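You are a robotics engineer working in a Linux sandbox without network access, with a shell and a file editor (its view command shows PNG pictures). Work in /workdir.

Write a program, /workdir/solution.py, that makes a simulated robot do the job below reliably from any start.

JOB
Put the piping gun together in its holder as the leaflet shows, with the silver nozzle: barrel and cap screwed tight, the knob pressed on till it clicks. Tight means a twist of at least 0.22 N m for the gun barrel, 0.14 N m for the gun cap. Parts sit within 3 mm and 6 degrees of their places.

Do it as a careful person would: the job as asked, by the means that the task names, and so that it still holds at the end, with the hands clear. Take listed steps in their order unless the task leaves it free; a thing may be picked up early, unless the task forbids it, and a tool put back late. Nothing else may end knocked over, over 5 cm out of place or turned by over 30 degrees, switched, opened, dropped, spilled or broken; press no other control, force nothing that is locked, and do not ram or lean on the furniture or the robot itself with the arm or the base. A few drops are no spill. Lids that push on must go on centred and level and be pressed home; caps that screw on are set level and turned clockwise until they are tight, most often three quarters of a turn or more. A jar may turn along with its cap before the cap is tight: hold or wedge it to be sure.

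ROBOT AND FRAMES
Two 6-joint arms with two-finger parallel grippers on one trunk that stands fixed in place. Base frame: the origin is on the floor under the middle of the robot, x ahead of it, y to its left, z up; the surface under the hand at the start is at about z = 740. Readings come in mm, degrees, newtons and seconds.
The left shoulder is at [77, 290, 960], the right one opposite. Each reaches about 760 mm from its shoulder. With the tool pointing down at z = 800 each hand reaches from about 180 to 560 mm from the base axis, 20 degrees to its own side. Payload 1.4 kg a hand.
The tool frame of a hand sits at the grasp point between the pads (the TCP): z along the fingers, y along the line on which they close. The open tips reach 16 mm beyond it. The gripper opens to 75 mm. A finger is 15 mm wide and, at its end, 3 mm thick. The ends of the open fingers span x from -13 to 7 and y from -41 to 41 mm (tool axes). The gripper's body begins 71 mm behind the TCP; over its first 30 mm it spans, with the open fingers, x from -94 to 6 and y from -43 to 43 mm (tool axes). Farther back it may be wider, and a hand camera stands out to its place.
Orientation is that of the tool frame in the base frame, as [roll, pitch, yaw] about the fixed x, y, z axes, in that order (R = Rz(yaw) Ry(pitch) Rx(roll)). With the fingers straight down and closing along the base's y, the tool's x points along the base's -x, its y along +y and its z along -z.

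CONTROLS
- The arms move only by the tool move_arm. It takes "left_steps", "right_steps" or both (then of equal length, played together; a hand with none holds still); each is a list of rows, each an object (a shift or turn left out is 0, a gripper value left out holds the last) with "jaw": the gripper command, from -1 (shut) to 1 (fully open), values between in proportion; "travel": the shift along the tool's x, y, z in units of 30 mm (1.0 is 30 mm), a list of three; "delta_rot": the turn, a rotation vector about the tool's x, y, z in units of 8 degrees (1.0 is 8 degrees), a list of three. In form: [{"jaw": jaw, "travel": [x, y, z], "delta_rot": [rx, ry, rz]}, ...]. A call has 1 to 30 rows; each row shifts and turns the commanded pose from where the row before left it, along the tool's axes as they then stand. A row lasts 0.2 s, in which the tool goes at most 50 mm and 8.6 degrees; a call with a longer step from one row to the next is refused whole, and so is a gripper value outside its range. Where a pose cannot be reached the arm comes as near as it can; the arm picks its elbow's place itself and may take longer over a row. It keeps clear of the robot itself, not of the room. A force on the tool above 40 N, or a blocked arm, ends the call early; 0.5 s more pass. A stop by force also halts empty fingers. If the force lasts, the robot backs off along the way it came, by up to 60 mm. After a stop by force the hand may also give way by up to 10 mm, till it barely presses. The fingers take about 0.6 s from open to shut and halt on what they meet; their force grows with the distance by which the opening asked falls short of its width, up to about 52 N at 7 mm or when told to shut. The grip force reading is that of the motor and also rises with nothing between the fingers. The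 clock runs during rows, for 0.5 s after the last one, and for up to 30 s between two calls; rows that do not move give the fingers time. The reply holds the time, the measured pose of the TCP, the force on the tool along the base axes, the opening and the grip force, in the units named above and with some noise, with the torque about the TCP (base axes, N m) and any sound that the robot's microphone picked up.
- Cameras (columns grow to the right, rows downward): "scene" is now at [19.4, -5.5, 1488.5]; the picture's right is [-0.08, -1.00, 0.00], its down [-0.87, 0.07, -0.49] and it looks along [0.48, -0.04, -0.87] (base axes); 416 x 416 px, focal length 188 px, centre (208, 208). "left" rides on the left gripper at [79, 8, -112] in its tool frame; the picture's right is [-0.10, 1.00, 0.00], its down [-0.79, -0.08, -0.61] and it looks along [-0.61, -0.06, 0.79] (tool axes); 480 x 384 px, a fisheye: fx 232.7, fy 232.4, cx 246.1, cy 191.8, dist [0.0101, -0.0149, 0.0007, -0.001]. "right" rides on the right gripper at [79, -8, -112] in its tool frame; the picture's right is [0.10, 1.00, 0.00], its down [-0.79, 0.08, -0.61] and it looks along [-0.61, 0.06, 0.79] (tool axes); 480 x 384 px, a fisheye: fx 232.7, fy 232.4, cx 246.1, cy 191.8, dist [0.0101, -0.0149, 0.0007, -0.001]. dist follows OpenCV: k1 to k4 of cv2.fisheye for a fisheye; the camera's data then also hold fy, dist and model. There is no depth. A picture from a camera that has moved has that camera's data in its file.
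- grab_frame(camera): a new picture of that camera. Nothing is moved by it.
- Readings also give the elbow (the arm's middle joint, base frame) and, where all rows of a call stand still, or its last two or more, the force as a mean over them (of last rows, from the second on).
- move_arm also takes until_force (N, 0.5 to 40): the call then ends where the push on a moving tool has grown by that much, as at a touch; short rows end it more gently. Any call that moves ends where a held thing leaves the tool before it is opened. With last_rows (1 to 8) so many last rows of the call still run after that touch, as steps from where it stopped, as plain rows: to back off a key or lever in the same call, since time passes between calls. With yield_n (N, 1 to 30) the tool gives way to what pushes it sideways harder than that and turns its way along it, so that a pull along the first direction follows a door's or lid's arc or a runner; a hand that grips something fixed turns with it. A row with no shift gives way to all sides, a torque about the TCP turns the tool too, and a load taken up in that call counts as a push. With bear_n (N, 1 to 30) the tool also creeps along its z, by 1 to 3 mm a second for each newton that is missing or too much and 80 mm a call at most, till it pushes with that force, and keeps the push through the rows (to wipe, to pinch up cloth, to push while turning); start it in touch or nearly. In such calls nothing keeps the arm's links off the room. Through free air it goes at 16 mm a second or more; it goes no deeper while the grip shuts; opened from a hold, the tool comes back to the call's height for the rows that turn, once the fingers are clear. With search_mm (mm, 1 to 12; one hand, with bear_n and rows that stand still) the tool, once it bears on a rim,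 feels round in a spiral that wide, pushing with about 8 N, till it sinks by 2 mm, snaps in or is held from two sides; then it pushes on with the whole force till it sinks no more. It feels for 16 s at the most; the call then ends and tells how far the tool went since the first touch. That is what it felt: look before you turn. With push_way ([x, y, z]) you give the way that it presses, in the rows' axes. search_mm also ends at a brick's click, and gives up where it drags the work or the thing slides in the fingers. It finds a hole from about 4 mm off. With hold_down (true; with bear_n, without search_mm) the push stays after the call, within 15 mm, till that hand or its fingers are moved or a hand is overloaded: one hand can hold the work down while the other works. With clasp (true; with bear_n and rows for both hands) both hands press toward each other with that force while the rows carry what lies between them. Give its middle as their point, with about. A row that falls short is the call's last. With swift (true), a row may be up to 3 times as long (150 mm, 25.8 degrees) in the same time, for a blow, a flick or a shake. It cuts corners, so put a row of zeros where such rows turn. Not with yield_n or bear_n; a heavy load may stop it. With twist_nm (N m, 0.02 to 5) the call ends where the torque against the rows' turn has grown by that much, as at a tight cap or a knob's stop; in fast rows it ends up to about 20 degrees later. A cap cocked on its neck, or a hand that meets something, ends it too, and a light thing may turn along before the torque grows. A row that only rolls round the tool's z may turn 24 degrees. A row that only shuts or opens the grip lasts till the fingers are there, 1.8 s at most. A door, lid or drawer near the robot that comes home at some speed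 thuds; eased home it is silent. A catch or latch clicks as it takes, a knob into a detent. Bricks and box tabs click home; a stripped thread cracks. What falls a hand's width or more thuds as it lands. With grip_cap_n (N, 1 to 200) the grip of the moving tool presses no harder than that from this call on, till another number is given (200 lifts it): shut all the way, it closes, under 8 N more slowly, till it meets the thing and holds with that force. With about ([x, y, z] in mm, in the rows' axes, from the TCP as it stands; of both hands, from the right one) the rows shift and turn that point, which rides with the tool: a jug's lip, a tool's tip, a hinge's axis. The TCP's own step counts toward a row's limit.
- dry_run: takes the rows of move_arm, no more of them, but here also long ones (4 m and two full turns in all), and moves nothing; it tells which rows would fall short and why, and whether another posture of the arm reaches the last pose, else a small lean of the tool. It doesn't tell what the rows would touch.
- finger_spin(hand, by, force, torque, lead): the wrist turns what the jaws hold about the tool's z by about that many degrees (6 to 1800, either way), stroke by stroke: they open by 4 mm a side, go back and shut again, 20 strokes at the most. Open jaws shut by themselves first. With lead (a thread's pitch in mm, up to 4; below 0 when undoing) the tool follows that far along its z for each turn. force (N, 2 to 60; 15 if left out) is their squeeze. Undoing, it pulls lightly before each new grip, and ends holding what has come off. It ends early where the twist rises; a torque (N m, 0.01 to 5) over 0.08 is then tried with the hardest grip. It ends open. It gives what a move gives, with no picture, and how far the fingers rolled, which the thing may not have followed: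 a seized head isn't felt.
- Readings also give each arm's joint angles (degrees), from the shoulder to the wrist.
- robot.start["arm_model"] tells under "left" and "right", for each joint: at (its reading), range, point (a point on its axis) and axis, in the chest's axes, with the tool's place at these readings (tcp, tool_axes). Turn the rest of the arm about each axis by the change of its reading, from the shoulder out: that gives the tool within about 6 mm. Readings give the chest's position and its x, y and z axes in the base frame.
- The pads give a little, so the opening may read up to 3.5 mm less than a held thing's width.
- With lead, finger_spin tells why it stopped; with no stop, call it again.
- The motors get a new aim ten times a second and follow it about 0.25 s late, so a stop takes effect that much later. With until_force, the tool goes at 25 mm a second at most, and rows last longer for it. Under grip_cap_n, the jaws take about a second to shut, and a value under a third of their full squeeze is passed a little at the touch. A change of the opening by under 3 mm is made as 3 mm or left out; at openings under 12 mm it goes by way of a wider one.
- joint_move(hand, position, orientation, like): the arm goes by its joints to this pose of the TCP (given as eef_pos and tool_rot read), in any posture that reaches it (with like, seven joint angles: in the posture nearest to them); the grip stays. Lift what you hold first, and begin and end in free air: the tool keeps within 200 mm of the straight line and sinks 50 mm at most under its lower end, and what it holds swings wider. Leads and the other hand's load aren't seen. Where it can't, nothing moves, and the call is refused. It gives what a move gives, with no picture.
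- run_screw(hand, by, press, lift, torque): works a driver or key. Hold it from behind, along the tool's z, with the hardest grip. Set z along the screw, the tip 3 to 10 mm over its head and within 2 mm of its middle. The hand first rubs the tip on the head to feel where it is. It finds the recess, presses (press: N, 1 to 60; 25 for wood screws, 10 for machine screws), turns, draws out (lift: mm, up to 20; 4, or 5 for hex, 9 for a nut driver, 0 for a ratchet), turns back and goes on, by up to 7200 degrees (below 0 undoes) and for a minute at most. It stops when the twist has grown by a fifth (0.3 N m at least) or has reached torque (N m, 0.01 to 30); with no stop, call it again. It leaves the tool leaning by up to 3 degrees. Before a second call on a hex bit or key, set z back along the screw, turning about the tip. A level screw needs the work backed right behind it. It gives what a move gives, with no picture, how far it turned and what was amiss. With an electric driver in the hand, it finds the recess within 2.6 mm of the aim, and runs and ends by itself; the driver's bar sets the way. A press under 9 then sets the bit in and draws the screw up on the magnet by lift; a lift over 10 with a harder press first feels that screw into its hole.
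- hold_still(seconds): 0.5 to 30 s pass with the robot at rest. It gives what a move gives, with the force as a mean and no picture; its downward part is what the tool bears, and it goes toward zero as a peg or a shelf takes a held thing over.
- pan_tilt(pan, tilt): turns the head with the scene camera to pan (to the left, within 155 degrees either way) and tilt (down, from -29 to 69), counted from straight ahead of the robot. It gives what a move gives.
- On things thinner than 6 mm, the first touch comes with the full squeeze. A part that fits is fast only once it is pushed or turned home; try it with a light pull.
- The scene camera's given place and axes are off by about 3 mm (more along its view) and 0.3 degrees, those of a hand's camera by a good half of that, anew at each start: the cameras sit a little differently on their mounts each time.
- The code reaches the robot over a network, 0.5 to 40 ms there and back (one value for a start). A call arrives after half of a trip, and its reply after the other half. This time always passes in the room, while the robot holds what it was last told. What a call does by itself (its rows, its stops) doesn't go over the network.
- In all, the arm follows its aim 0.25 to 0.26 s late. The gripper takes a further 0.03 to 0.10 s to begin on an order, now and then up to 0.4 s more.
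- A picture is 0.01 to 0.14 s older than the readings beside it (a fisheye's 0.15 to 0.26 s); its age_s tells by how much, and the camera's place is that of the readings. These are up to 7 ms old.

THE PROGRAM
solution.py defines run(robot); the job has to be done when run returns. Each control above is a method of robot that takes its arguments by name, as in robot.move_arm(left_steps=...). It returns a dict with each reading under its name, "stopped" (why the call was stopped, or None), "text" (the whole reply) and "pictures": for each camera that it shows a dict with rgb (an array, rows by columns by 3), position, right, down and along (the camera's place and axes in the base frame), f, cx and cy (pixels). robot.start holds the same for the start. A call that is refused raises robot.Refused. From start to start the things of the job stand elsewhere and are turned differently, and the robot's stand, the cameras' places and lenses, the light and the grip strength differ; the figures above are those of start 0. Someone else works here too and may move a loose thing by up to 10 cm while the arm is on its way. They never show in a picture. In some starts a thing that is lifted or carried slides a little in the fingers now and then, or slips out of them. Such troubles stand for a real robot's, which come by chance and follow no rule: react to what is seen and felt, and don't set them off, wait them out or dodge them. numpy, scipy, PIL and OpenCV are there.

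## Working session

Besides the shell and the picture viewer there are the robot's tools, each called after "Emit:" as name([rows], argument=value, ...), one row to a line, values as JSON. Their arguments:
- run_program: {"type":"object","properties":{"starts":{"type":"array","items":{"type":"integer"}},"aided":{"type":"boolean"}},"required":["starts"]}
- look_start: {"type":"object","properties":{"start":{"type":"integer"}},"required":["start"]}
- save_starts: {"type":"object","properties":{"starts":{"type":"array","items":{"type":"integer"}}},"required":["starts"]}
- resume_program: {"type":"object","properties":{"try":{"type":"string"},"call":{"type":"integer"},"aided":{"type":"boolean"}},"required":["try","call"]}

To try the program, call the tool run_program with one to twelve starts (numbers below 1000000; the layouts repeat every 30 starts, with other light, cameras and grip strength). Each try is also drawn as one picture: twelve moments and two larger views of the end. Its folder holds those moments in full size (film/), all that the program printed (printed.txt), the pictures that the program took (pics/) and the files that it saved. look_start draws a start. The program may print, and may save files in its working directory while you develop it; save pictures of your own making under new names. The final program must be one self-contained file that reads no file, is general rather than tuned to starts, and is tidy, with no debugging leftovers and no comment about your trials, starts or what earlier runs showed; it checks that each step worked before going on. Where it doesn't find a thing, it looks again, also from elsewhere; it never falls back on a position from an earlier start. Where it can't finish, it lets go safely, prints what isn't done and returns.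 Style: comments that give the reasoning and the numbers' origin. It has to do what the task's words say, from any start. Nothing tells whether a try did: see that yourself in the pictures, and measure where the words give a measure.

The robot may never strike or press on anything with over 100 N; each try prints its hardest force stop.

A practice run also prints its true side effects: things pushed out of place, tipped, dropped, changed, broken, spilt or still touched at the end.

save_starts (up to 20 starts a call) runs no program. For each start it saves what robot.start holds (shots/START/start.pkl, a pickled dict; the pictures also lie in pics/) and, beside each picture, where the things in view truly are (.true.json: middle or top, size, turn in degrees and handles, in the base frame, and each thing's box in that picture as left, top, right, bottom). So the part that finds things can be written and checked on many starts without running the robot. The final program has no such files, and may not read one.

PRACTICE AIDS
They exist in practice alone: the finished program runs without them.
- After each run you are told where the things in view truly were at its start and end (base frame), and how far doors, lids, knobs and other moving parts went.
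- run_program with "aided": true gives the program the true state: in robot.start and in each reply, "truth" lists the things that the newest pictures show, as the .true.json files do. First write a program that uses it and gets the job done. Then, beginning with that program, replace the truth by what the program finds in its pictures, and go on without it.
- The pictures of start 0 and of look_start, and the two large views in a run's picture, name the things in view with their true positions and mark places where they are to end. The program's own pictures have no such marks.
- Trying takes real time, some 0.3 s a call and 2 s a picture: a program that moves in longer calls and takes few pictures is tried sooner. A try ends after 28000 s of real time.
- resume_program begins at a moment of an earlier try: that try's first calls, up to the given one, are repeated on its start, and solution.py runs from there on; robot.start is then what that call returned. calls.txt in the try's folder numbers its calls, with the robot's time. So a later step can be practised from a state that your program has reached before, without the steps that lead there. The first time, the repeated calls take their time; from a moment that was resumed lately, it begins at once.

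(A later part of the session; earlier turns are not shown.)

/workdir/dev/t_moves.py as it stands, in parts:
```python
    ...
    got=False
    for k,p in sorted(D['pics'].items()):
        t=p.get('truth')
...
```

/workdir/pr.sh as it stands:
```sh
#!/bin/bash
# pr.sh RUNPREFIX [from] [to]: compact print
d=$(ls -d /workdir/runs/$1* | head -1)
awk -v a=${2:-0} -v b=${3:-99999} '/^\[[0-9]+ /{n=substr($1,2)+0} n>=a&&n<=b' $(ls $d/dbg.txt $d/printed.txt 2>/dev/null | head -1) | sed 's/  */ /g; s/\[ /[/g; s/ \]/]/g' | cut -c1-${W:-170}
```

```bash
cd /workdir && sed -i "s/for k,p in sorted(D\['pics'\].items())/for k,p in sorted(D.get('pics',{}).items())/" dev/t_moves.py && python dev/t_moves.py
```

```text
s/021_start0 6 thumb nut [330. 575. 748.] -> [330. 635. 748.] d 60 dyaw 0 [(145, 'mill crank'), (522, 'gun collar')]
s/021_start0 23 thumb nut [330. 635. 748.] -> [330. 575. 748.] d 60 dyaw 0 [(86, 'mill crank'), (130, 'long shaft roller')]
s/021_start0 23 thumb nut [330. 575. 748.] -> [330. 635. 748.] d 60 dyaw 0 [(145, 'mill crank'), (160, 'long shaft roller')]
s/021_start0 25 thumb nut [330. 635. 748.] -> [330. 575. 748.] d 60 dyaw 0 [(86, 'mill crank'), (130, 'long shaft roller')]
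s/021_start0 25 thumb nut [330. 575. 748.] -> [330. 635. 748.] d 60 dyaw 0 [(145, 'mill crank'), (160, 'long shaft roller')]
s/021_start0 28 thumb nut [330. 635. 748.] -> [330. 575. 748.] d 60 dyaw 0 [(86, 'mill crank'), (130, 'long shaft roller')]
s/021_start0 28 thumb nut [330. 575. 748.] -> [330. 635. 748.] d 60 dyaw 0 [(145, 'mill crank'), (160, 'long shaft roller')]
s/021_start0 30 thumb nut [330. 635. 748.] -> [330. 575. 748.] d 60 dyaw 0 [(86, 'mill crank'), (130, 'long shaft roller')]
s/021_start0 30 thumb nut [330. 575. 748.] -> [330. 635. 748.] d 60 dyaw 0 [(145, 'mill crank'), (160, 'long shaft roller')]
s/021_start0 32 thumb nut [330. 635. 748.] -> [330. 575. 748.] d 60 dyaw 0 [(86, 'mill crank'), (130, 'long shaft roller')]
s/021_start0 32 thumb nut [330. 575. 748.] -> [330. 635. 748.] d 60 dyaw 0 [(145, 'mill crank'), (160, 'long shaft roller')]
s/021_start0 34 thumb nut [330. 635. 748.] -> [330. 575. 748.] d 60 dyaw 0 [(86, 'mill crank'), (130, 'long shaft roller')]
s/021_start0 34 thumb nut [330. 575. 748.] -> [330. 635. 748.] d 60 dyaw 0 [(145, 'mill crank'), (160, 'long shaft roller')]
s/021_start0 37 thumb nut [330. 635. 748.] -> [330. 575. 748.] d 60 dyaw 0 [(86, 'mill crank'), (130, 'long shaft roller')]
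s/021_start0 37 thumb nut [330. 575. 748.] -> [330. 635. 748.] d 60 dyaw 0 [(145, 'mill crank'), (160, 'long shaft roller')]
s/021_start0 81 thumb nut [330. 635. 748.] -> [330. 575. 748.] d 60 dyaw 0 [(86, 'mill crank'), (130, 'long shaft roller')]
s/021_start0 81 thumb nut [330. 575. 748.] -> [330. 635. 748.] d 60 dyaw 0 [(145, 'mill crank'), (160, 'long shaft roller')]
s/021_start0 122 thumb nut [330. 635. 748.] -> [330. 575. 748.] d 60 dyaw 0 [(86, 'mill crank'), (130, 'long shaft roller')]
s/021_start0 122 thumb nut [330. 575. 748.] -> [330. 635. 748.] d 60 dyaw 0 [(145, 'mill crank'), (160, 'long shaft roller')]
s/021_start0 124 thumb nut [330. 635. 748.] -> [330. 575. 748.] d 60 dyaw 0 [(86, 'mill crank'), (130, 'long shaft roller')]
s/021_start0 239 thumb nut [330. 575. 748.] -> [330. 635. 748.] d 60 dyaw 0 [(145, 'mill crank'), (160, 'long shaft roller')]
s/021_start0 241 thumb nut [330. 635. 748.] -> [330. 575. 748.] d 60 dyaw 0 [(86, 'mill crank'), (130, 'long shaft roller')]
s/021_start0 241 thumb nut [330. 575. 748.] -> [330. 635. 748.] d 60 dyaw 0 [(145, 'mill crank'), (160, 'long shaft roller')]
s/021_start0 243 thumb nut [330. 635. 748.] -> [330. 575. 748.] d 60 dyaw 0 [(86, 'mill crank'), (130, 'long shaft roller')]
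s/021_start0 243 thumb nut [330. 575. 748.] -> [330. 635. 748.] d 60 dyaw 0 [(145, 'mill crank'), (160, 'long shaft roller')]
s/021_start0 245 thumb nut [330. 635. 748.] -> [330. 575. 748.] d 60 dyaw 0 [(86, 'mill crank'), (130, 'long shaft roller')]
s/021_start0 245 thumb nut [330. 575. 748.] -> [330. 635. 748.] d 60 dyaw 0 [(145, 'mill crank'), (160, 'long shaft roller')]
s/021_start0 250 thumb nut [330. 635. 748.] -> [330. 575. 748.] d 60 dyaw 0 [(86, 'mill crank'), (130, 'long shaft roller')]
s/021_start0 250 thumb nut [330. 575. 748.] -> [330. 635. 748.] d 60 dyaw 0 [(145, 'mill crank'), (160, 'long shaft roller')]
s/021_start0 253 thumb nut [330. 635. 748.] -> [330. 575. 748.] d 60 dyaw 0 [(86, 'mill crank'), (130, 'long shaft roller')]
s/021_start0 253 thumb nut [330. 575. 748.] -> [330. 635. 748.] d 60 dyaw 0 [(145, 'mill crank'), (160, 'long shaft roller')]
s/021_start0 255 thumb nut [330. 635. 748.] -> [330. 575. 748.] d 60 dyaw 0 [(86, 'mill crank'), (130, 'long shaft roller')]
s/021_start0 255 thumb nut [330. 575. 748.] -> [330. 635. 748.] d 60 dyaw 0 [(145, 'mill crank'), (160, 'long shaft roller')]
s/021_start0 288 thumb nut [330. 635. 748.] -> [330. 575. 748.] d 60 dyaw 0 [(86, 'mill crank'), (130, 'long shaft roller')]
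s/021_start0 288 thumb nut [330. 575. 748.] -> [330. 635. 748.] d 60 dyaw 0 [(145, 'mill crank'), (160, 'long shaft roller')]
s/021_start0 311 thumb nut [330. 635. 748.] -> [330. 575. 748.] d 60 dyaw 0 [(86, 'mill crank'), (130, 'long shaft roller')]
s/021_start0 311 thumb nut [330. 575. 748.] -> [330. 635. 748.] d 60 dyaw 0 [(145, 'mill crank'), (160, 'long shaft roller')]
s/021_start0 314 thumb nut [330. 635. 748.] -> [330. 575. 748.] d 60 dyaw 0 [(86, 'mill crank'), (130, 'long shaft roller')]
s/021_start0 314 thumb nut [330. 575. 748.] -> [330. 635. 748.] d 60 dyaw 0 [(145, 'mill crank'), (160, 'long shaft roller')]
s/021_start0 316 thumb nut [330. 635. 748.] -> [330. 575. 748.] d 60 dyaw 0 [(86, 'mill crank'), (130, 'long shaft roller')]
s/021_start0 316 thumb nut [330. 575. 748.] -> [330. 635. 748.] d 60 dyaw 0 [(145, 'mill crank'), (160, 'long shaft roller')]
s/021_start0 318 thumb nut [330. 635. 748.] -> [330. 575. 748.] d 60 dyaw 0 [(86, 'mill crank'), (130, 'long shaft roller')]
s/021_start0 318 thumb nut [330. 575. 748.] -> [330. 635. 748.] d 60 dyaw 0 [(145, 'mill crank'), (160, 'long shaft roller')]
s/021_start0 320 thumb nut [330. 635. 748.] -> [330. 575. 748.] d 60 dyaw 0 [(86, 'mill crank'), (130, 'long shaft roller')]
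s/021_start0 320 thumb nut [330. 575. 748.] -> [330. 635. 748.] d 60 dyaw 0 [(145, 'mill crank'), (160, 'long shaft roller')]
s/021_start0 325 thumb nut [330. 635. 748.] -> [330. 575. 748.] d 60 dyaw 0 [(86, 'mill crank'), (130, 'long shaft roller')]
s/021_start0 325 thumb nut [330. 575. 748.] -> [330. 635. 748.] d 60 dyaw 0 [(145, 'mill crank'), (160, 'long shaft roller')]
s/021_start0 328 thumb nut [330. 635. 748.] -> [330. 575. 748.] d 60 dyaw 0 [(86, 'mill crank'), (130, 'long shaft roller')]
s/021_start0 328 thumb nut [330. 575. 748.] -> [330. 635. 748.] d 60 dyaw 0 [(145, 'mill crank'), (160, 'long shaft roller')]
s/021_start0 330 thumb nut [330. 635. 748.] -> [330. 575. 748.] d 60 dyaw 0 [(86, 'mill crank'), (130, 'long shaft roller')]
s/021_start0 330 thumb nut [330. 575. 748.] -> [330. 635. 748.] d 60 dyaw 0 [(145, 'mill crank'), (160, 'long shaft roller')]
s/021_start0 350 thumb nut [330. 635. 748.] -> [330. 575. 748.] d 60 dyaw 0 [(86, 'mill crank'), (130, 'long shaft roller')]
s/021_start0 350 thumb nut [330. 575. 748.] -> [330. 635. 748.] d 60 dyaw 0 [(145, 'mill crank'), (160, 'long shaft roller')]
s/021_start0 431 thumb nut [330. 635. 748.] -> [330. 575. 748.] d 60 dyaw 0 [(86, 'mill crank'), (130, 'long shaft roller')]
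s/021_start0 431 thumb nut [330. 575. 748.] -> [330. 635. 748.] d 60 dyaw 0 [(145, 'mill crank'), (160, 'long shaft roller')]
s/021_start0 433 thumb nut [330. 635. 748.] -> [330. 575. 748.] d 60 dyaw 0 [(86, 'mill crank'), (130, 'long shaft roller')]
s/021_start0 433 thumb nut [330. 575. 748.] -> [330. 635. 748.] d 60 dyaw 0 [(145, 'mill crank'), (160, 'long shaft roller')]
s/021_start0 435 thumb nut [330. 635. 748.] -> [330. 575. 748.] d 60 dyaw 0 [(86, 'mill crank'), (130, 'long shaft roller')]
s/021_start0 435 thumb nut [330. 575. 748.] -> [330. 635. 748.] d 60 dyaw 0 [(145, 'mill crank'), (160, 'long shaft roller')]
s/021_start0 437 thumb nut [330. 635. 748.] -> [330. 575. 748.] d 60 dyaw 0 [(86, 'mill crank'), (130, 'long shaft roller')]
s/021_start0 437 thumb nut [330. 575. 748.] -> [330. 635. 748.] d 60 dyaw 0 [(145, 'mill crank'), (160, 'long shaft roller')]
s/021_start0 444 thumb nut [330. 635. 748.] -> [330. 575. 748.] d 60 dyaw 0 [(86, 'mill crank'), (130, 'long shaft roller')]
s/021_start0 444 thumb nut [330. 575. 748.] -> [330. 635. 748.] d 60 dyaw 0 [(145, 'mill crank'), (160, 'long shaft roller')]
s/021_start0 447 thumb nut [330. 635. 748.] -> [330. 575. 748.] d 60 dyaw 0 [(86, 'mill crank'), (130, 'long shaft roller')]
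s/021_start0 447 thumb nut [330. 575. 748.] -> [330. 635. 748.] d 60 dyaw 0 [(145, 'mill crank'), (160, 'long shaft roller')]
s/021_start0 449 thumb nut [330. 635. 748.] -> [330. 575. 748.] d 60 dyaw 0 [(86, 'mill crank'), (130, 'long shaft roller')]
s/021_start0 449 thumb nut [330. 575. 748.] -> [330. 635. 748.] d 60 dyaw 0 [(145, 'mill crank'), (160, 'long shaft roller')]
s/021_start0 469 thumb nut [330. 635. 748.] -> [330. 575. 748.] d 60 dyaw 0 [(86, 'mill crank'), (130, 'long shaft roller')]
s/021_start0 469 thumb nut [330. 575. 748.] -> [330. 635. 748.] d 60 dyaw 0 [(145, 'mill crank'), (160, 'long shaft roller')]
s/021_start0 472 thumb nut [330. 635. 748.] -> [330. 575. 748.] d 60 dyaw 0 [(86, 'mill crank'), (130, 'long shaft roller')]
s/021_start0 472 thumb nut [330. 575. 748.] -> [330. 635. 748.] d 60 dyaw 0 [(145, 'mill crank'), (160, 'long shaft roller')]
s/021_start0 474 thumb nut [330. 635. 748.] -> [330. 575. 748.] d 60 dyaw 0 [(86, 'mill crank'), (130, 'long shaft roller')]
s/021_start0 474 thumb nut [330. 575. 748.] -> [330. 635. 748.] d 60 dyaw 0 [(145, 'mill crank'), (160, 'long shaft roller')]
s/021_start0 476 thumb nut [330. 635. 748.] -> [330. 575. 748.] d 60 dyaw 0 [(86, 'mill crank'), (130, 'long shaft roller')]
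s/021_start0 476 thumb nut [330. 575. 748.] -> [330. 635. 748.] d 60 dyaw 0 [(145, 'mill crank'), (160, 'long shaft roller')]
s/021_start0 478 thumb nut [330. 635. 748.] -> [330. 575. 748.] d 60 dyaw 0 [(86, 'mill crank'), (130, 'long shaft roller')]
s/021_start0 478 thumb nut [330. 575. 748.] -> [330. 635. 748.] d 60 dyaw 0 [(145, 'mill crank'), (160, 'long shaft roller')]
s/021_start0 490 thumb nut [330. 635. 748.] -> [330. 575. 748.] d 60 dyaw 0 [(86, 'mill crank'), (130, 'long shaft roller')]
s/021_start0 490 thumb nut [330. 575. 748.] -> [330. 635. 748.] d 60 dyaw 0 [(145, 'mill crank'), (160, 'long shaft roller')]
s/021_start0 493 thumb nut [330. 635. 748.] -> [330. 575. 748.] d 60 dyaw 0 [(86, 'mill crank'), (130, 'long shaft roller')]
s/021_start0 493 thumb nut [330. 575. 748.] -> [330. 635. 748.] d 60 dyaw 0 [(145, 'mill crank'), (160, 'long shaft roller')]
s/021_start0 495 thumb nut [330. 635. 748.] -> [330. 575. 748.] d 60 dyaw 0 [(86, 'mill crank'), (130, 'long shaft roller')]
s/021_start0 495 thumb nut [330. 575. 748.] -> [330. 635. 748.] d 60 dyaw 0 [(145, 'mill crank'), (160, 'long shaft roller')]
s/021_start0 514 thumb nut [330. 635. 748.] -> [330. 575. 748.] d 60 dyaw 0 [(86, 'mill crank'), (130, 'long shaft roller')]
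s/021_start0 514 thumb nut [330. 575. 748.] -> [330. 635. 748.] d 60 dyaw 0 [(145, 'mill crank'), (160, 'long shaft roller')]
s/021_start1 6 thumb nut [280. 625. 748.] -> [280. 685. 748.] d 60 dyaw 0 [(145, 'mill crank'), (160, 'long shaft roller')]
s/021_start1 22 thumb nut [280. 685. 748.] -> [280. 625. 748.] d 60 dyaw 0 [(86, 'mill crank'), (130, 'long shaft roller')]
s/021_start1 22 thumb nut [280. 625. 748.] -> [280. 685. 748.] d 60 dyaw 0 [(145, 'mill crank'), (160, 'long shaft roller')]
s/021_start1 24 thumb nut [280. 685. 748.] -> [280. 625. 748.] d 60 dyaw 0 [(86, 'mill crank'), (130, 'long shaft roller')]
s/021_start1 24 thumb nut [280. 625. 748.] -> [280. 685. 748.] d 60 dyaw 0 [(145, 'mill crank'), (160, 'long shaft roller')]
s/021_start1 27 thumb nut [280. 685. 748.] -> [280. 625. 748.] d 60 dyaw 0 [(86, 'mill crank'), (130, 'long shaft roller')]
s/021_start1 27 thumb nut [280. 625. 748.] -> [280. 685. 748.] d 60 dyaw 0 [(145, 'mill crank'), (160, 'long shaft roller')]
s/021_start1 30 thumb nut [280. 685. 748.] -> [280. 625. 748.] d 60 dyaw 0 [(86, 'mill crank'), (130, 'long shaft roller')]
s/021_start1 30 thumb nut [280. 625. 748.] -> [280. 685. 748.] d 60 dyaw 0 [(145, 'mill crank'), (160, 'long shaft roller')]
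s/021_start1 32 thumb nut [280. 685. 748.] -> [280. 625. 748.] d 60 dyaw 0 [(86, 'mill crank'), (130, 'long shaft roller')]
s/021_start1 32 thumb nut [280. 625. 748.] -> [280. 685. 748.] d 60 dyaw 0 [(145, 'mill crank'), (160, 'long shaft roller')]
s/021_start1 34 thumb nut [280. 685. 748.] -> [280. 625. 748.] d 60 dyaw 0 [(86, 'mill crank'), (130, 'long shaft roller')]
s/021_start1 34 thumb nut [280. 625. 748.] -> [280. 685. 748.] d 60 dyaw 0 [(145, 'mill crank'), (160, 'long shaft roller')]
s/021_start1 38 thumb nut [280. 685. 748.] -> [280. 625. 748.] d 60 dyaw 0 [(86, 'mill crank'), (130, 'long shaft roller')]
s/021_start1 38 thumb nut [280. 625. 748.] -> [280. 685. 748.] d 60 dyaw 0 [(145, 'mill crank'), (160, 'long shaft roller')]
s/021_start1 40 thumb nut [280. 685. 748.] -> [280. 625. 748.] d 60 dyaw 0 [(86, 'mill crank'), (130, 'long shaft roller')]
s/021_start1 40 thumb nut [280. 625. 748.] -> [280. 685. 748.] d 60 dyaw 0 [(145, 'mill crank'), (160, 'long shaft roller')]
s/021_start1 46 thumb nut [280. 685. 748.] -> [280. 625. 748.] d 60 dyaw 0 [(86, 'mill crank'), (130, 'long shaft roller')]
s/021_start1 46 thumb nut [280. 625. 748.] -> [280. 685. 748.] d 60 dyaw 0 [(145, 'mill crank'), (160, 'long shaft roller')]
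s/021_start1 48 thumb nut [280. 685. 748.] -> [280. 625. 748.] d 60 dyaw 0 [(86, 'mill crank'), (130, 'long shaft roller')]
s/021_start1 48 thumb nut [280. 625. 748.] -> [280. 685. 748.] d 60 dyaw 0 [(145, 'mill crank'), (160, 'long shaft roller')]
s/021_start1 54 thumb nut [280. 685. 748.] -> [280. 625. 748.] d 60 dyaw 0 [(86, 'mill crank'), (130, 'long shaft roller')]
s/021_start1 54 thumb nut [280. 625. 748.] -> [280. 685. 748.] d 60 dyaw 0 [(145, 'mill crank'), (160, 'long shaft roller')]
s/021_start1 56 thumb nut [280. 685. 748.] -> [280. 625. 748.] d 60 dyaw 0 [(86, 'mill crank'), (130, 'long shaft roller')]
s/021_start1 56 thumb nut [280. 625. 748.] -> [280. 685. 748.] d 60 dyaw 0 [(145, 'mill crank'), (160, 'long shaft roller')]
s/021_start1 62 thumb nut [280. 685. 748.] -> [280. 625. 748.] d 60 dyaw 0 [(86, 'mill crank'), (130, 'long shaft roller')]
s/021_start1 62 thumb nut [280. 625. 748.] -> [280. 685. 748.] d 60 dyaw 0 [(145, 'mill crank'), (160, 'long shaft roller')]
s/021_start1 64 thumb nut [280. 685. 748.] -> [280. 625. 748.] d 60 dyaw 0 [(86, 'mill crank'), (130, 'long shaft roller')]
s/021_start1 64 thumb nut [280. 625. 748.] -> [280. 685. 748.] d 60 dyaw 0 [(145, 'mill crank'), (160, 'long shaft roller')]
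s/021_start1 70 thumb nut [280. 685. 748.] -> [280. 625. 748.] d 60 dyaw 0 [(86, 'mill crank'), (130, 'long shaft roller')]
s/021_start1 70 thumb nut [280. 625. 748.] -> [280. 685. 748.] d 60 dyaw 0 [(145, 'mill crank'), (160, 'long shaft roller')]
s/021_start1 72 thumb nut [280. 685. 748.] -> [280. 625. 748.] d 60 dyaw 0 [(86, 'mill crank'), (130, 'long shaft roller')]
s/021_start1 72 thumb nut [280. 625. 748.] -> [280. 685. 748.] d 60 dyaw 0 [(145, 'mill crank'), (160, 'long shaft roller')]
s/021_start1 78 thumb nut [280. 685. 748.] -> [280. 625. 748.] d 60 dyaw 0 [(86, 'mill crank'), (130, 'long shaft roller')]
s/021_start1 78 thumb nut [280. 625. 748.] -> [280. 685. 748.] d 60 dyaw 0 [(145, 'mill crank'), (160, 'long shaft roller')]
s/021_start1 80 thumb nut [280. 685. 748.] -> [280. 625. 748.] d 60 dyaw 0 [(86, 'mill crank'), (130, 'long shaft roller')]
< truncated lines 122-5777 >
...humb nut [280. 635. 748.] -> [280. 575. 748.] d 60 dyaw 0 [(86, 'mill crank'), (130, 'long shaft roller')]
031_start145 137 thumb nut [280. 575. 748.] -> [280. 635. 748.] d 60 dyaw 0 [(145, 'mill crank'), (160, 'long shaft roller')]
031_start145 140 thumb nut [280. 635. 748.] -> [280. 575. 748.] d 60 dyaw 0 [(86, 'mill crank'), (130, 'long shaft roller')]
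031_start145 140 thumb nut [280. 575. 748.] -> [280. 635. 748.] d 60 dyaw 0 [(145, 'mill crank'), (160, 'long shaft roller')]
031_start145 140 leaflet [694. 760. 873.] -> [ 686. -128.  873.] d 888 dyaw 3 [(245, 'gun cap'), (259, 'round nozzle')]
031_start145 143 thumb nut [280. 635. 748.] -> [280. 575. 748.] d 60 dyaw 0 [(86, 'mill crank'), (130, 'long shaft roller')]
031_start145 143 thumb nut [280. 575. 748.] -> [280. 635. 748.] d 60 dyaw 0 [(145, 'mill crank'), (160, 'long shaft roller')]
031_start145 146 thumb nut [280. 635. 748.] -> [280. 575. 748.] d 60 dyaw 0 [(86, 'mill crank'), (130, 'long shaft roller')]
031_start145 146 thumb nut [280. 575. 748.] -> [280. 635. 748.] d 60 dyaw 0 [(145, 'mill crank'), (160, 'long shaft roller')]
031_start145 149 thumb nut [280. 635. 748.] -> [280. 575. 748.] d 60 dyaw 0 [(86, 'mill crank'), (130, 'long shaft roller')]
031_start145 149 thumb nut [280. 575. 748.] -> [280. 635. 748.] d 60 dyaw 0 [(145, 'mill crank'), (160, 'long shaft roller')]
031_start145 157 thumb nut [280. 635. 748.] -> [280. 575. 748.] d 60 dyaw 0 [(86, 'mill crank'), (130, 'long shaft roller')]
031_start145 157 thumb nut [280. 575. 748.] -> [280. 635. 748.] d 60 dyaw 0 [(145, 'mill crank'), (160, 'long shaft roller')]
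031_start145 161 thumb nut [280. 635. 748.] -> [280. 575. 748.] d 60 dyaw 0 [(86, 'mill crank'), (130, 'long shaft roller')]
031_start145 161 thumb nut [280. 575. 748.] -> [280. 635. 748.] d 60 dyaw 0 [(145, 'mill crank'), (160, 'long shaft roller')]
031_start145 164 thumb nut [280. 635. 748.] -> [280. 575. 748.] d 60 dyaw 0 [(86, 'mill crank'), (130, 'long shaft roller')]
031_start145 164 thumb nut [280. 575. 748.] -> [280. 635. 748.] d 60 dyaw 0 [(145, 'mill crank'), (160, 'long shaft roller')]
031_start145 197 thumb nut [280. 635. 748.] -> [280. 575. 748.] d 60 dyaw 0 [(86, 'mill crank'), (130, 'long shaft roller')]
031_start145 197 thumb nut [280. 575. 748.] -> [280. 635. 748.] d 60 dyaw 0 [(145, 'mill crank'), (160, 'long shaft roller')]
031_start145 229 thumb nut [280. 635. 748.] -> [280. 575. 748.] d 60 dyaw 0 [(86, 'mill crank'), (130, 'long shaft roller')]
031_start145 229 thumb nut [280. 575. 748.] -> [280. 635. 748.] d 60 dyaw 0 [(145, 'mill crank'), (160, 'long shaft roller')]
031_start145 262 thumb nut [280. 635. 748.] -> [280. 575. 748.] d 60 dyaw 0 [(86, 'mill crank'), (130, 'long shaft roller')]
031_start145 262 thumb nut [280. 575. 748.] -> [280. 635. 748.] d 60 dyaw 0 [(145, 'mill crank'), (160, 'long shaft roller')]
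031_start145 295 thumb nut [280. 635. 748.] -> [280. 575. 748.] d 60 dyaw 0 [(86, 'mill crank'), (130, 'long shaft roller')]
031_start145 295 thumb nut [280. 575. 748.] -> [280. 635. 748.] d 60 dyaw 0 [(145, 'mill crank'), (160, 'long shaft roller')]
031_start145 328 thumb nut [280. 635. 748.] -> [280. 575. 748.] d 60 dyaw 0 [(86, 'mill crank'), (130, 'long shaft roller')]
031_start145 328 thumb nut [280. 575. 748.] -> [280. 635. 748.] d 60 dyaw 0 [(145, 'mill crank'), (160, 'long shaft roller')]
031_start145 361 thumb nut [280. 635. 748.] -> [280. 575. 748.] d 60 dyaw 0 [(86, 'mill crank'), (130, 'long shaft roller')]
031_start145 361 thumb nut [280. 575. 748.] -> [280. 635. 748.] d 60 dyaw 0 [(145, 'mill crank'), (160, 'long shaft roller')]
031_start145 394 thumb nut [280. 635. 748.] -> [280. 575. 748.] d 60 dyaw 0 [(86, 'mill crank'), (130, 'long shaft roller')]
031_start145 394 thumb nut [280. 575. 748.] -> [280. 635. 748.] d 60 dyaw 0 [(145, 'mill crank'), (160, 'long shaft roller')]
031_start145 426 thumb nut [280. 635. 748.] -> [280. 575. 748.] d 60 dyaw 0 [(86, 'mill crank'), (130, 'long shaft roller')]
031_start145 426 thumb nut [280. 575. 748.] -> [280. 635. 748.] d 60 dyaw 0 [(145, 'mill crank'), (160, 'long shaft roller')]
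031_start145 429 thumb nut [280. 635. 748.] -> [280. 575. 748.] d 60 dyaw 0 [(86, 'mill crank'), (130, 'long shaft roller')]
031_start145 429 thumb nut [280. 575. 748.] -> [280. 635. 748.] d 60 dyaw 0 [(145, 'mill crank'), (160, 'long shaft roller')]
031_start145 453 thumb nut [280. 635. 748.] -> [280. 575. 748.] d 60 dyaw 0 [(86, 'mill crank'), (130, 'long shaft roller')]
031_start145 453 thumb nut [280. 575. 748.] -> [280. 635. 748.] d 60 dyaw 0 [(145, 'mill crank'), (160, 'long shaft roller')]
031_start145 456 thumb nut [280. 635. 748.] -> [280. 575. 748.] d 60 dyaw 0 [(86, 'mill crank'), (130, 'long shaft roller')]
031_start145 456 thumb nut [280. 575. 748.] -> [280. 635. 748.] d 60 dyaw 0 [(145, 'mill crank'), (160, 'long shaft roller')]
031_start145 459 thumb nut [280. 635. 748.] -> [280. 575. 748.] d 60 dyaw 0 [(86, 'mill crank'), (130, 'long shaft roller')]
031_start145 459 thumb nut [280. 575. 748.] -> [280. 635. 748.] d 60 dyaw 0 [(145, 'mill crank'), (160, 'long shaft roller')]
031_start145 462 thumb nut [280. 635. 748.] -> [280. 575. 748.] d 60 dyaw 0 [(86, 'mill crank'), (130, 'long shaft roller')]
031_start145 462 thumb nut [280. 575. 748.] -> [280. 635. 748.] d 60 dyaw 0 [(145, 'mill crank'), (160, 'long shaft roller')]
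031_start145 468 thumb nut [280. 635. 748.] -> [280. 575. 748.] d 60 dyaw 0 [(86, 'mill crank'), (130, 'long shaft roller')]
031_start145 468 thumb nut [280. 575. 748.] -> [280. 635. 748.] d 60 dyaw 0 [(145, 'mill crank'), (160, 'long shaft roller')]
031_start145 472 thumb nut [280. 635. 748.] -> [280. 575. 748.] d 60 dyaw 0 [(86, 'mill crank'), (130, 'long shaft roller')]
031_start145 472 thumb nut [280. 575. 748.] -> [280. 635. 748.] d 60 dyaw 0 [(145, 'mill crank'), (160, 'long shaft roller')]
031_start145 475 thumb nut [280. 635. 748.] -> [280. 575. 748.] d 60 dyaw 0 [(86, 'mill crank'), (130, 'long shaft roller')]
031_start145 475 thumb nut [280. 575. 748.] -> [280. 635. 748.] d 60 dyaw 0 [(145, 'mill crank'), (160, 'long shaft roller')]
031_start145 493 thumb nut [280. 635. 748.] -> [280. 575. 748.] d 60 dyaw 0 [(86, 'mill crank'), (130, 'long shaft roller')]
031_start145 493 thumb nut [280. 575. 748.] -> [280. 635. 748.] d 60 dyaw 0 [(145, 'mill crank'), (160, 'long shaft roller')]
031_start145 496 thumb nut [280. 635. 748.] -> [280. 575. 748.] d 60 dyaw 0 [(86, 'mill crank'), (130, 'long shaft roller')]
031_start145 496 thumb nut [280. 575. 748.] -> [280. 635. 748.] d 60 dyaw 0 [(145, 'mill crank'), (160, 'long shaft roller')]
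031_start145 507 thumb nut [280. 635. 748.] -> [280. 575. 748.] d 60 dyaw 0 [(86, 'mill crank'), (130, 'long shaft roller')]
031_start145 507 thumb nut [280. 575. 748.] -> [280. 635. 748.] d 60 dyaw 0 [(145, 'mill crank'), (160, 'long shaft roller')]
031_start145 510 thumb nut [280. 635. 748.] -> [280. 575. 748.] d 60 dyaw 0 [(86, 'mill crank'), (130, 'long shaft roller')]
031_start145 510 thumb nut [280. 575. 748.] -> [280. 635. 748.] d 60 dyaw 0 [(145, 'mill crank'), (160, 'long shaft roller')]
031_start145 513 thumb nut [280. 635. 748.] -> [280. 575. 748.] d 60 dyaw 0 [(86, 'mill crank'), (130, 'long shaft roller')]
031_start145 513 thumb nut [280. 575. 748.] -> [280. 635. 748.] d 60 dyaw 0 [(145, 'mill crank'), (160, 'long shaft roller')]
031_start145 522 thumb nut [280. 635. 748.] -> [280. 575. 748.] d 60 dyaw 0 [(86, 'mill crank'), (130, 'long shaft roller')]
031_start145 522 thumb nut [280. 575. 748.] -> [280. 635. 748.] d 60 dyaw 0 [(145, 'mill crank'), (160, 'long shaft roller')]
031_start145 524 thumb nut [280. 635. 748.] -> [280. 575. 748.] d 60 dyaw 0 [(86, 'mill crank'), (130, 'long shaft roller')]
031_start145 524 thumb nut [280. 575. 748.] -> [280. 635. 748.] d 60 dyaw 0 [(145, 'mill crank'), (160, 'long shaft roller')]
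031_start145 527 thumb nut [280. 635. 748.] -> [280. 575. 748.] d 60 dyaw 0 [(86, 'mill crank'), (130, 'long shaft roller')]
031_start145 527 thumb nut [280. 575. 748.] -> [280. 635. 748.] d 60 dyaw 0 [(145, 'mill crank'), (160, 'long shaft roller')]
031_start145 530 thumb nut [280. 635. 748.] -> [280. 575. 748.] d 60 dyaw 0 [(86, 'mill crank'), (130, 'long shaft roller')]
031_start145 530 thumb nut [280. 575. 748.] -> [280. 635. 748.] d 60 dyaw 0 [(145, 'mill crank'), (160, 'long shaft roller')]
031_start145 536 thumb nut [280. 635. 748.] -> [280. 575. 748.] d 60 dyaw 0 [(86, 'mill crank'), (130, 'long shaft roller')]
031_start145 536 thumb nut [280. 575. 748.] -> [280. 635. 748.] d 60 dyaw 0 [(145, 'mill crank'), (160, 'long shaft roller')]
031_start145 538 thumb nut [280. 635. 748.] -> [280. 575. 748.] d 60 dyaw 0 [(86, 'mill crank'), (130, 'long shaft roller')]
031_start145 538 thumb nut [280. 575. 748.] -> [280. 635. 748.] d 60 dyaw 0 [(145, 'mill crank'), (160, 'long shaft roller')]
031_start145 541 thumb nut [280. 635. 748.] -> [280. 575. 748.] d 60 dyaw 0 [(86, 'mill crank'), (130, 'long shaft roller')]
031_start145 541 thumb nut [280. 575. 748.] -> [280. 635. 748.] d 60 dyaw 0 [(145, 'mill crank'), (160, 'long shaft roller')]
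031_start145 544 thumb nut [280. 635. 748.] -> [280. 575. 748.] d 60 dyaw 0 [(86, 'mill crank'), (130, 'long shaft roller')]
031_start145 544 thumb nut [280. 575. 748.] -> [280. 635. 748.] d 60 dyaw 0 [(145, 'mill crank'), (160, 'long shaft roller')]
031_start145 547 thumb nut [280. 635. 748.] -> [280. 575. 748.] d 60 dyaw 0 [(86, 'mill crank'), (130, 'long shaft roller')]
031_start145 547 thumb nut [280. 575. 748.] -> [280. 635. 748.] d 60 dyaw 0 [(145, 'mill crank'), (160, 'long shaft roller')]
031_start145 550 thumb nut [280. 635. 748.] -> [280. 575. 748.] d 60 dyaw 0 [(86, 'mill crank'), (130, 'long shaft roller')]
031_start145 550 thumb nut [280. 575. 748.] -> [280. 635. 748.] d 60 dyaw 0 [(145, 'mill crank'), (160, 'long shaft roller')]
031_start145 556 thumb nut [280. 635. 748.] -> [280. 575. 748.] d 60 dyaw 0 [(86, 'mill crank'), (130, 'long shaft roller')]
031_start145 556 thumb nut [280. 575. 748.] -> [280. 635. 748.] d 60 dyaw 0 [(145, 'mill crank'), (160, 'long shaft roller')]
031_start145 558 thumb nut [280. 635. 748.] -> [280. 575. 748.] d 60 dyaw 0 [(86, 'mill crank'), (130, 'long shaft roller')]
031_start145 558 thumb nut [280. 575. 748.] -> [280. 635. 748.] d 60 dyaw 0 [(145, 'mill crank'), (160, 'long shaft roller')]
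031_start145 560 thumb nut [280. 635. 748.] -> [280. 575. 748.] d 60 dyaw 0 [(86, 'mill crank'), (130, 'long shaft roller')]
031_start145 560 thumb nut [280. 575. 748.] -> [280. 635. 748.] d 60 dyaw 0 [(145, 'mill crank'), (160, 'long shaft roller')]
031_start149 6 thumb nut [280. 675. 748.] -> [280. 735. 748.] d 60 dyaw 0 [(145, 'mill crank'), (160, 'long shaft roller')]
031_start149 30 thumb nut [280. 735. 748.] -> [280. 675. 748.] d 60 dyaw 0 [(86, 'mill crank'), (130, 'long shaft roller')]
031_start149 30 thumb nut [280. 675. 748.] -> [280. 735. 748.] d 60 dyaw 0 [(145, 'mill crank'), (160, 'long shaft roller')]
031_start149 33 thumb nut [280. 735. 748.] -> [280. 675. 748.] d 60 dyaw 0 [(86, 'mill crank'), (130, 'long shaft roller')]
031_start149 33 thumb nut [280. 675. 748.] -> [280. 735. 748.] d 60 dyaw 0 [(145, 'mill crank'), (160, 'long shaft roller')]
031_start149 36 thumb nut [280. 735. 748.] -> [280. 675. 748.] d 60 dyaw 0 [(86, 'mill crank'), (130, 'long shaft roller')]
031_start149 36 thumb nut [280. 675. 748.] -> [280. 735. 748.] d 60 dyaw 0 [(145, 'mill crank'), (160, 'long shaft roller')]
031_start149 39 thumb nut [280. 735. 748.] -> [280. 675. 748.] d 60 dyaw 0 [(86, 'mill crank'), (130, 'long shaft roller')]
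031_start149 39 thumb nut [280. 675. 748.] -> [280. 735. 748.] d 60 dyaw 0 [(145, 'mill crank'), (160, 'long shaft roller')]
031_start149 42 thumb nut [280. 735. 748.] -> [280. 675. 748.] d 60 dyaw 0 [(86, 'mill crank'), (130, 'long shaft roller')]
031_start149 42 thumb nut [280. 675. 748.] -> [280. 735. 748.] d 60 dyaw 0 [(145, 'mill crank'), (160, 'long shaft roller')]
031_start149 45 thumb nut [280. 735. 748.] -> [280. 675. 748.] d 60 dyaw 0 [(86, 'mill crank'), (130, 'long shaft roller')]
031_start149 45 thumb nut [280. 675. 748.] -> [280. 735. 748.] d 60 dyaw 0 [(145, 'mill crank'), (160, 'long shaft roller')]
031_start149 48 thumb nut [280. 735. 748.] -> [280. 675. 748.] d 60 dyaw 0 [(86, 'mill crank'), (130, 'long shaft roller')]
031_start149 48 thumb nut [280. 675. 748.] -> [280. 735. 748.] d 60 dyaw 0 [(145, 'mill crank'), (160, 'long shaft roller')]
031_start149 51 thumb nut [280. 735. 748.] -> [280. 675. 748.] d 60 dyaw 0 [(86, 'mill crank'), (130, 'long shaft roller')]
031_start149 54 gun collar [227. 260. 752.] -> [184. 197. 752.] d 76 dyaw 0 [(80, 'gun plunger'), (159, 'round nozzle')]
031_start149 60 thumb nut [280. 675. 748.] -> [280. 735. 748.] d 60 dyaw 0 [(145, 'mill crank'), (160, 'long shaft roller')]
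031_start149 69 thumb nut [280. 735. 748.] -> [280. 675. 748.] d 60 dyaw 0 [(86, 'mill crank'), (130, 'long shaft roller')]
031_start149 69 thumb nut [280. 675. 748.] -> [280. 735. 748.] d 60 dyaw 0 [(145, 'mill crank'), (160, 'long shaft roller')]
031_start149 71 thumb nut [280. 735. 748.] -> [280. 675. 748.] d 60 dyaw 0 [(86, 'mill crank'), (130, 'long shaft roller')]
031_start149 71 thumb nut [280. 675. 748.] -> [280. 735. 748.] d 60 dyaw 0 [(145, 'mill crank'), (160, 'long shaft roller')]
031_start149 73 thumb nut [280. 735. 748.] -> [280. 675. 748.] d 60 dyaw 0 [(86, 'mill crank'), (130, 'long shaft roller')]
031_start149 73 thumb nut [280. 675. 748.] -> [280. 735. 748.] d 60 dyaw 0 [(145, 'mill crank'), (160, 'long shaft roller')]
031_start149 75 thumb nut [280. 735. 748.] -> [280. 675. 748.] d 60 dyaw 0 [(86, 'mill crank'), (130, 'long shaft roller')]
031_start149 75 thumb nut [280. 675. 748.] -> [280. 735. 748.] d 60 dyaw 0 [(145, 'mill crank'), (160, 'long shaft roller')]
031_start149 77 thumb nut [280. 735. 748.] -> [280. 675. 748.] d 60 dyaw 0 [(86, 'mill crank'), (130, 'long shaft roller')]
031_start149 77 thumb nut [280. 675. 748.] -> [280. 735. 748.] d 60 dyaw 0 [(145, 'mill crank'), (160, 'long shaft roller')]
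031_start149 86 thumb nut [280. 735. 748.] -> [280. 675. 748.] d 60 dyaw 0 [(86, 'mill crank'), (130, 'long shaft roller')]
031_start149 86 thumb nut [280. 675. 748.] -> [280. 735. 748.] d 60 dyaw 0 [(145, 'mill crank'), (160, 'long shaft roller')]
031_start149 95 thumb nut [280. 735. 748.] -> [280. 675. 748.] d 60 dyaw 0 [(86, 'mill crank'), (130, 'long shaft roller')]
031_start149 95 thumb nut [280. 675. 748.] -> [280. 735. 748.] d 60 dyaw 0 [(145, 'mill crank'), (160, 'long shaft roller')]
031_start149 97 thumb nut [280. 735. 748.] -> [280. 675. 748.] d 60 dyaw 0 [(86, 'mill crank'), (130, 'long shaft roller')]
031_start149 97 thumb nut [280. 675. 748.] -> [280. 735. 748.] d 60 dyaw 0 [(145, 'mill crank'), (160, 'long shaft roller')]
74
```

```bash
cd /workdir && python dev/t_moves.py | grep -v '[0-9] thumb nut \[\|[0-9] leaflet \[' | cut -c1-140 | head -45
```

```text
/025_start11 114 gun barrel [552. -47. 760.] -> [561.  23. 760.] d 71 dyaw -90 [(128, 'gun collar'), (128, 'round nozzle')]
s/025_start5 41 gun collar [473. 388. 752.] -> [419. 348. 752.] d 67 dyaw -2 [(117, 'nozzle block'), (151, 'star nozzle')]
/027_start66 441 dose sleeve [408. -85. 751.] -> [422. -79. 751.] d 15 dyaw 14 [(47, 'gun plunger'), (80, 'round nozzle')]
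/027_start67 54 gun collar [226.   4. 752.] -> [181. -59. 752.] d 77 dyaw 0 [(61, 'round nozzle'), (253, 'star nozzle')]
/028_start75 35 gun barrel [302.   1. 760.] -> [294.  91. 760.] d 90 dyaw -269 [(83, 'round nozzle'), (145, 'star nozzle')]
/028_start76 145 gun barrel [599. 382. 760.] -> [653. 313. 760.] d 88 dyaw -9 [(179, 'nozzle block'), (188, 'star nozzle')]
/028_start77 56 gun collar [304. -31. 752.] -> [ 288. -106.  752.] d 77 dyaw 4 [(84, 'round nozzle'), (112, 'gun knob')]
/028_start79 635 gun knob [ 279. -114.  752.] -> [285. -20. 752.] d 94 dyaw -8 [(151, 'dose sleeve'), (152, 'gun plunger')]
/028_start80 54 gun collar [505. -72. 752.] -> [479. -25. 752.] d 54 dyaw 0 [(82, 'gun plunger'), (163, 'round nozzle')]
/028_start83 56 gun collar [426. 278. 752.] -> [448. 199. 752.] d 82 dyaw -2 [(94, 'nozzle block'), (107, 'round nozzle')]
029_start106 541 dose sleeve [ 461. -185.  751.] -> [ 491. -127.  751.] d 65 dyaw 0 [(196, 'gun knob'), (227, 'gun barrel')]
029_start115 558 dose sleeve [347. -83. 751.] -> [315. -44. 751.] d 50 dyaw 14 [(83, 'gun barrel'), (83, 'gun cap')]
031_start126 667 dose sleeve [408. -85. 751.] -> [ 427. -194.  751.] d 111 dyaw 230 [(116, 'gun cap'), (143, 'gun plunger')]
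031_start149 54 gun collar [227. 260. 752.] -> [184. 197. 752.] d 76 dyaw 0 [(80, 'gun plunger'), (159, 'round nozzle')]
74
```

```bash
cd /workdir && cat dev/t_self.py dev/t_self2.py; cat exp/e30.py exp/e31.py | head -70; W=220 ./pr.sh 027_start67 50 75 | grep -v 'fit holder' | head -30
```

```text
import sys,pickle,re,collections;sys.path.insert(0,'/workdir/dev')
from lib import *
from plot import plot,grid as G
np.set_printoptions(precision=1,suppress=True,linewidth=200)
D=pickle.load(open('/workdir/runs/022_start0/dry.pkl','rb'))
ok=[];bad=[];why=collections.Counter()
for Q,t in D:
    m=re.search(r'\(row (\d+): ([^;]*)',t)
    if not m:ok+=list(Q[15:]);continue
    k=int(m[1]);why[m[2]]+=1;ok+=list(Q[max(1,k-6):k])
    if 'body' in m[2]:bad.append(Q[k])
ok=np.array(ok);bad=np.array(bad);print(why,len(ok),len(bad))
def seg(P,a,b):
    a=a[...,None,:];b=b[...,None,:];t=np.clip(((P-a)*(b-a)).sum(-1)/((b-a)**2).sum(-1),0,1);return norm(P-a-t[...,None]*(b-a))
def feats(q):
    F=links(1,q);balls=np.vstack([FINGER_BALLS+[0,37,0,0],(FINGER_BALLS+[0,37,0,0])*[1,-1,1,1],BODY_BALLS,[85,8,-120,24]])
    P=carry(F[-1],balls[:,:3]);sh=F[1][...,:3,3];el=F[2][...,:3,3];base=np.broadcast_to(SHOULDER,sh.shape)
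    d1=(seg(P,sh,el)-balls[:,3]);d2=(seg(P,base,base-[0,0,220])-balls[:,3]);d3=seg(P,base*[0,0,1]-[0,0,220],base*[0,0,1]+[0,0,500])-balls[:,3]
    return np.c_[d1.min(1),d2.min(1),d3.min(1)],np.c_[d1.argmin(1),d2.argmin(1),d3.argmin(1)]
fo,_=feats(ok);fb,ib=feats(bad)
G([plot([(fo[:,0],fo[:,1]),(fb[:,0],fb[:,1])],600,600),plot([(fo[:,:2].min(1),fo[:,2]),(fb[:,:2].min(1),fb[:,2])],600,600)],2)
i=np.argsort(-fb[:,:2].min(1))[:14];print(np.c_[bad[i],fb[i],ib[i]])
print(feats(np.array([[1.9,-12.9,139.8,45.5,90.9,0],[2.1,-10.6,142.2,39.8,90,0],[-3.8,-19.2,140,44.7,90,0],[-8.3,-23.1,138.9,48,90,0]]))[0])
def low(q):
    F=links(1,q);balls=np.vstack([FINGER_BALLS+[0,37,0,0],(FINGER_BALLS+[0,37,0,0])*[1,-1,1,1],BODY_BALLS,[85,8,-120,24]])
    P=carry(F[-1],balls[:,:3]);P[...,2]-=balls[:,3];return P[np.arange(len(q)),P[...,2].argmin(1)]
lo,lb=low(ok),low(bad);far=fb[:,:2].min(1)>60
print(np.c_[bad,fb,lb][far][:45:2])
hi=lb[:,2]>800;ho=lo[:,2]>800
G([plot([(lo[:,0],lo[:,2]),(lb[far,0],lb[far,2])],500,500),plot([(lo[lo[:,2]<790,0],lo[lo[:,2]<790,1]),(lb[far,0],lb[far,1])],500,500),plot([(fo[ho,0],fo[ho,1]),(fb[hi,0],fb[hi,1])],500,500)],3)
balls=np.vstack([FINGER_BALLS+[0,37,0,0],(FINGER_BALLS+[0,37,0,0])*[1,-1,1,1],BODY_BALLS,[85,8,-120,24]])
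def box(q,X0,Z0):
    P=carry(links(1,q)[-1],balls[:,:3]);return (np.hypot(np.maximum(P[...,0]-X0,0),np.maximum(P[...,2]-Z0,0))-balls[:,3]).min(1)
R=[]
for X0 in range(120,175,5):
  for Z0 in range(820,900,5):
    a,b=box(ok,X0,Z0),box(bad,X0,Z0);s=fb[:,0]>48;th=np.percentile(b[s],93);R.append(((a<th).sum(),X0,Z0,th))
print(sorted(R)[:6]);_,X0,Z0,_=sorted(R)[0]
a,b=box(ok,X0,Z0),box(bad,X0,Z0);s=(a<100)|(fo[:,0]<100)
G([plot([(a[s],fo[s,0]),(b,fb[:,0])],600,600)],1)
s=(b>20)&(fb[:,0]>45);print(np.c_[bad,fb,b][s])
import sys,pickle,re,collections;sys.path.insert(0,'/workdir/dev')
from lib import *
from plot import plot,grid as G
np.set_printoptions(precision=1,suppress=True,linewidth=200)
ok=[];bad=[]
for r in('022','026'):
  for Q,t in pickle.load(open('/workdir/runs/%s_start0/dry.pkl'%r,'rb')):
    m=re.search(r'\(row (\d+): ([^;]*)',t)
    if not m:ok+=list(Q[-3:]);continue
    k=int(m[1]);ok+=list(Q[max(1,k-2):k])
    if 'body' in m[2]:bad.append(Q[k])
ok=np.array(ok);bad=np.array(bad);print(len(ok),len(bad))
balls=np.vstack([FINGER_BALLS+[0,37,0,0],(FINGER_BALLS+[0,37,0,0])*[1,-1,1,1],BODY_BALLS,[85,8,-120,24]])
def dist(q,X0,Z0,balls=balls):
    P=carry(links(1,q)[-1],balls[:,:3]);a,b=P[...,0]-X0,P[...,2]-Z0
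    return np.hypot(np.maximum(a,0),np.maximum(b,0))+np.minimum(np.maximum(a,b),0)-balls[:,3]
def own(q):
    F=links(1,q);o=carry(inverse(F[1])@F[-1],balls[:,:3]);o[...,2]-=np.clip(o[...,2],0,264);return (norm(o)-balls[:,3]).min(-1)
if __name__=='__main__':
    bad=bad[(own(bad)>58)&(forward(1,bad)[:,0,3]>100)]
    ims=[]
    for X0,Z0 in((168,885),(150,860),(150,900)):
        a,b=dist(ok,X0,Z0),dist(bad,X0,Z0);s=a.min(1)<50
        ims.append(plot([(a.argmin(1)[s]+np.random.rand(s.sum())*.4,a.min(1)[s]),(b.argmin(1)+.5+np.random.rand(len(b))*.4,b.min(1))],1200,330))
    G(ims,1)
    for i in range(22,len(balls)):print(i,balls[i],end=' ')
    q=np.array([[-35.52,28.36,135.93,46.37,64.38,32.36],[50.49,31.95,115.59,31.67,58.75,-79.83]]);d=dist(q,168,885);print(d.min(1),d.argmin(1))


def run(robot):
    import pickle
    job=Job(robot);arm=job.arms[0];rng=np.random.default_rng(2);out=[]
    for a in job.arms:a.anchor()
    job.arms[1].glide([PARKED])
    q0=np.array([0,25,100,55,90,0.]);arm.glide([q0])
    for k in range(700):
        while 1:
            p=rng.uniform((160,-150,750),(260,450,850))
            T=shift(p)@turn(2,rng.uniform(-180,180))@turn(1,-rng.uniform(-50,50))@DOWN
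            q=joint_angles(1,T);qm=joint_angles(1,shift(120,0,40)@T)
            if joint_room(q)>2 and joint_room(qm)>2:break
        Q=np.vstack([np.linspace(q0,qm,8),np.linspace(qm,q,24)[1:]]);T=forward(1,Q);rows=[]
        for A,B in zip(T,T[1:]):
            x=amounts(inverse(A)@B);rows.append({"travel":list(x[:3]/30),"delta_rot":list(x[3:]/8)})
        try:r=robot.dry_run(left_steps=rows)
        except robot.Refused:continue
        out.append((Q,r['text']))
    pickle.dump(out,open('dry.pkl','wb'))


def run(robot):
    job=Job(robot);job.first_survey();pickle.dump([CUR['pic']],open('scene.pkl','wb'));snap()
[51 111] around 1.00 overlap 0.95
[51 111] recognise collar [222.9 7.1 749.6] tilt 0 head -106 truth [226.0, 4.0, 752.0] yaw 164.0 tilt 0
[51 111] < inspect True
[51 111] > pick collar
[54 115] fit collar 0.00 d [-1.76 -0.57 0.06 -0. 0. 0.78] mid [215.4 0.1 749.6] tilt 0.2 [181.0, -59.0, 752.0] yaw 164.0 tilt 0
[54 115] < pick TROUBLE the collar is no longer there
[54 115] < add TROUBLE the collar is no longer there
[54 115] PRINT Trouble: the collar is no longer there.
[54 115] > recover collar
[57 118] > add collar
[57 118] SNAP 
[57 118] > find collar
[57 118] > survey
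[60 125] > inspect collar
[63 132] around 0.88 overlap 0.83
[63 132] recognise collar [179.1 -57.6 749.1] tilt 0 head 130 truth [181.0, -59.0, 752.0] yaw 164.0 tilt 0
[63 132] < inspect True
[63 132] > pick collar
[63 132] > turning_grip collar
[63 132] < turning_grip TROUBLE the collar lies where no grip takes it
[63 132] < pick TROUBLE the collar lies where no grip takes it
[63 132] < add TROUBLE the collar lies where no grip takes it
[63 132] PRINT Trouble: the collar lies where no grip takes it.
[63 132] > recover collar
[66 136] > add collar
[66 136] SNAP 
[66 136] > find collar
[66 136] > survey
[69 142] > inspect collar
[72 150] around 0.91 overlap 0.80
```

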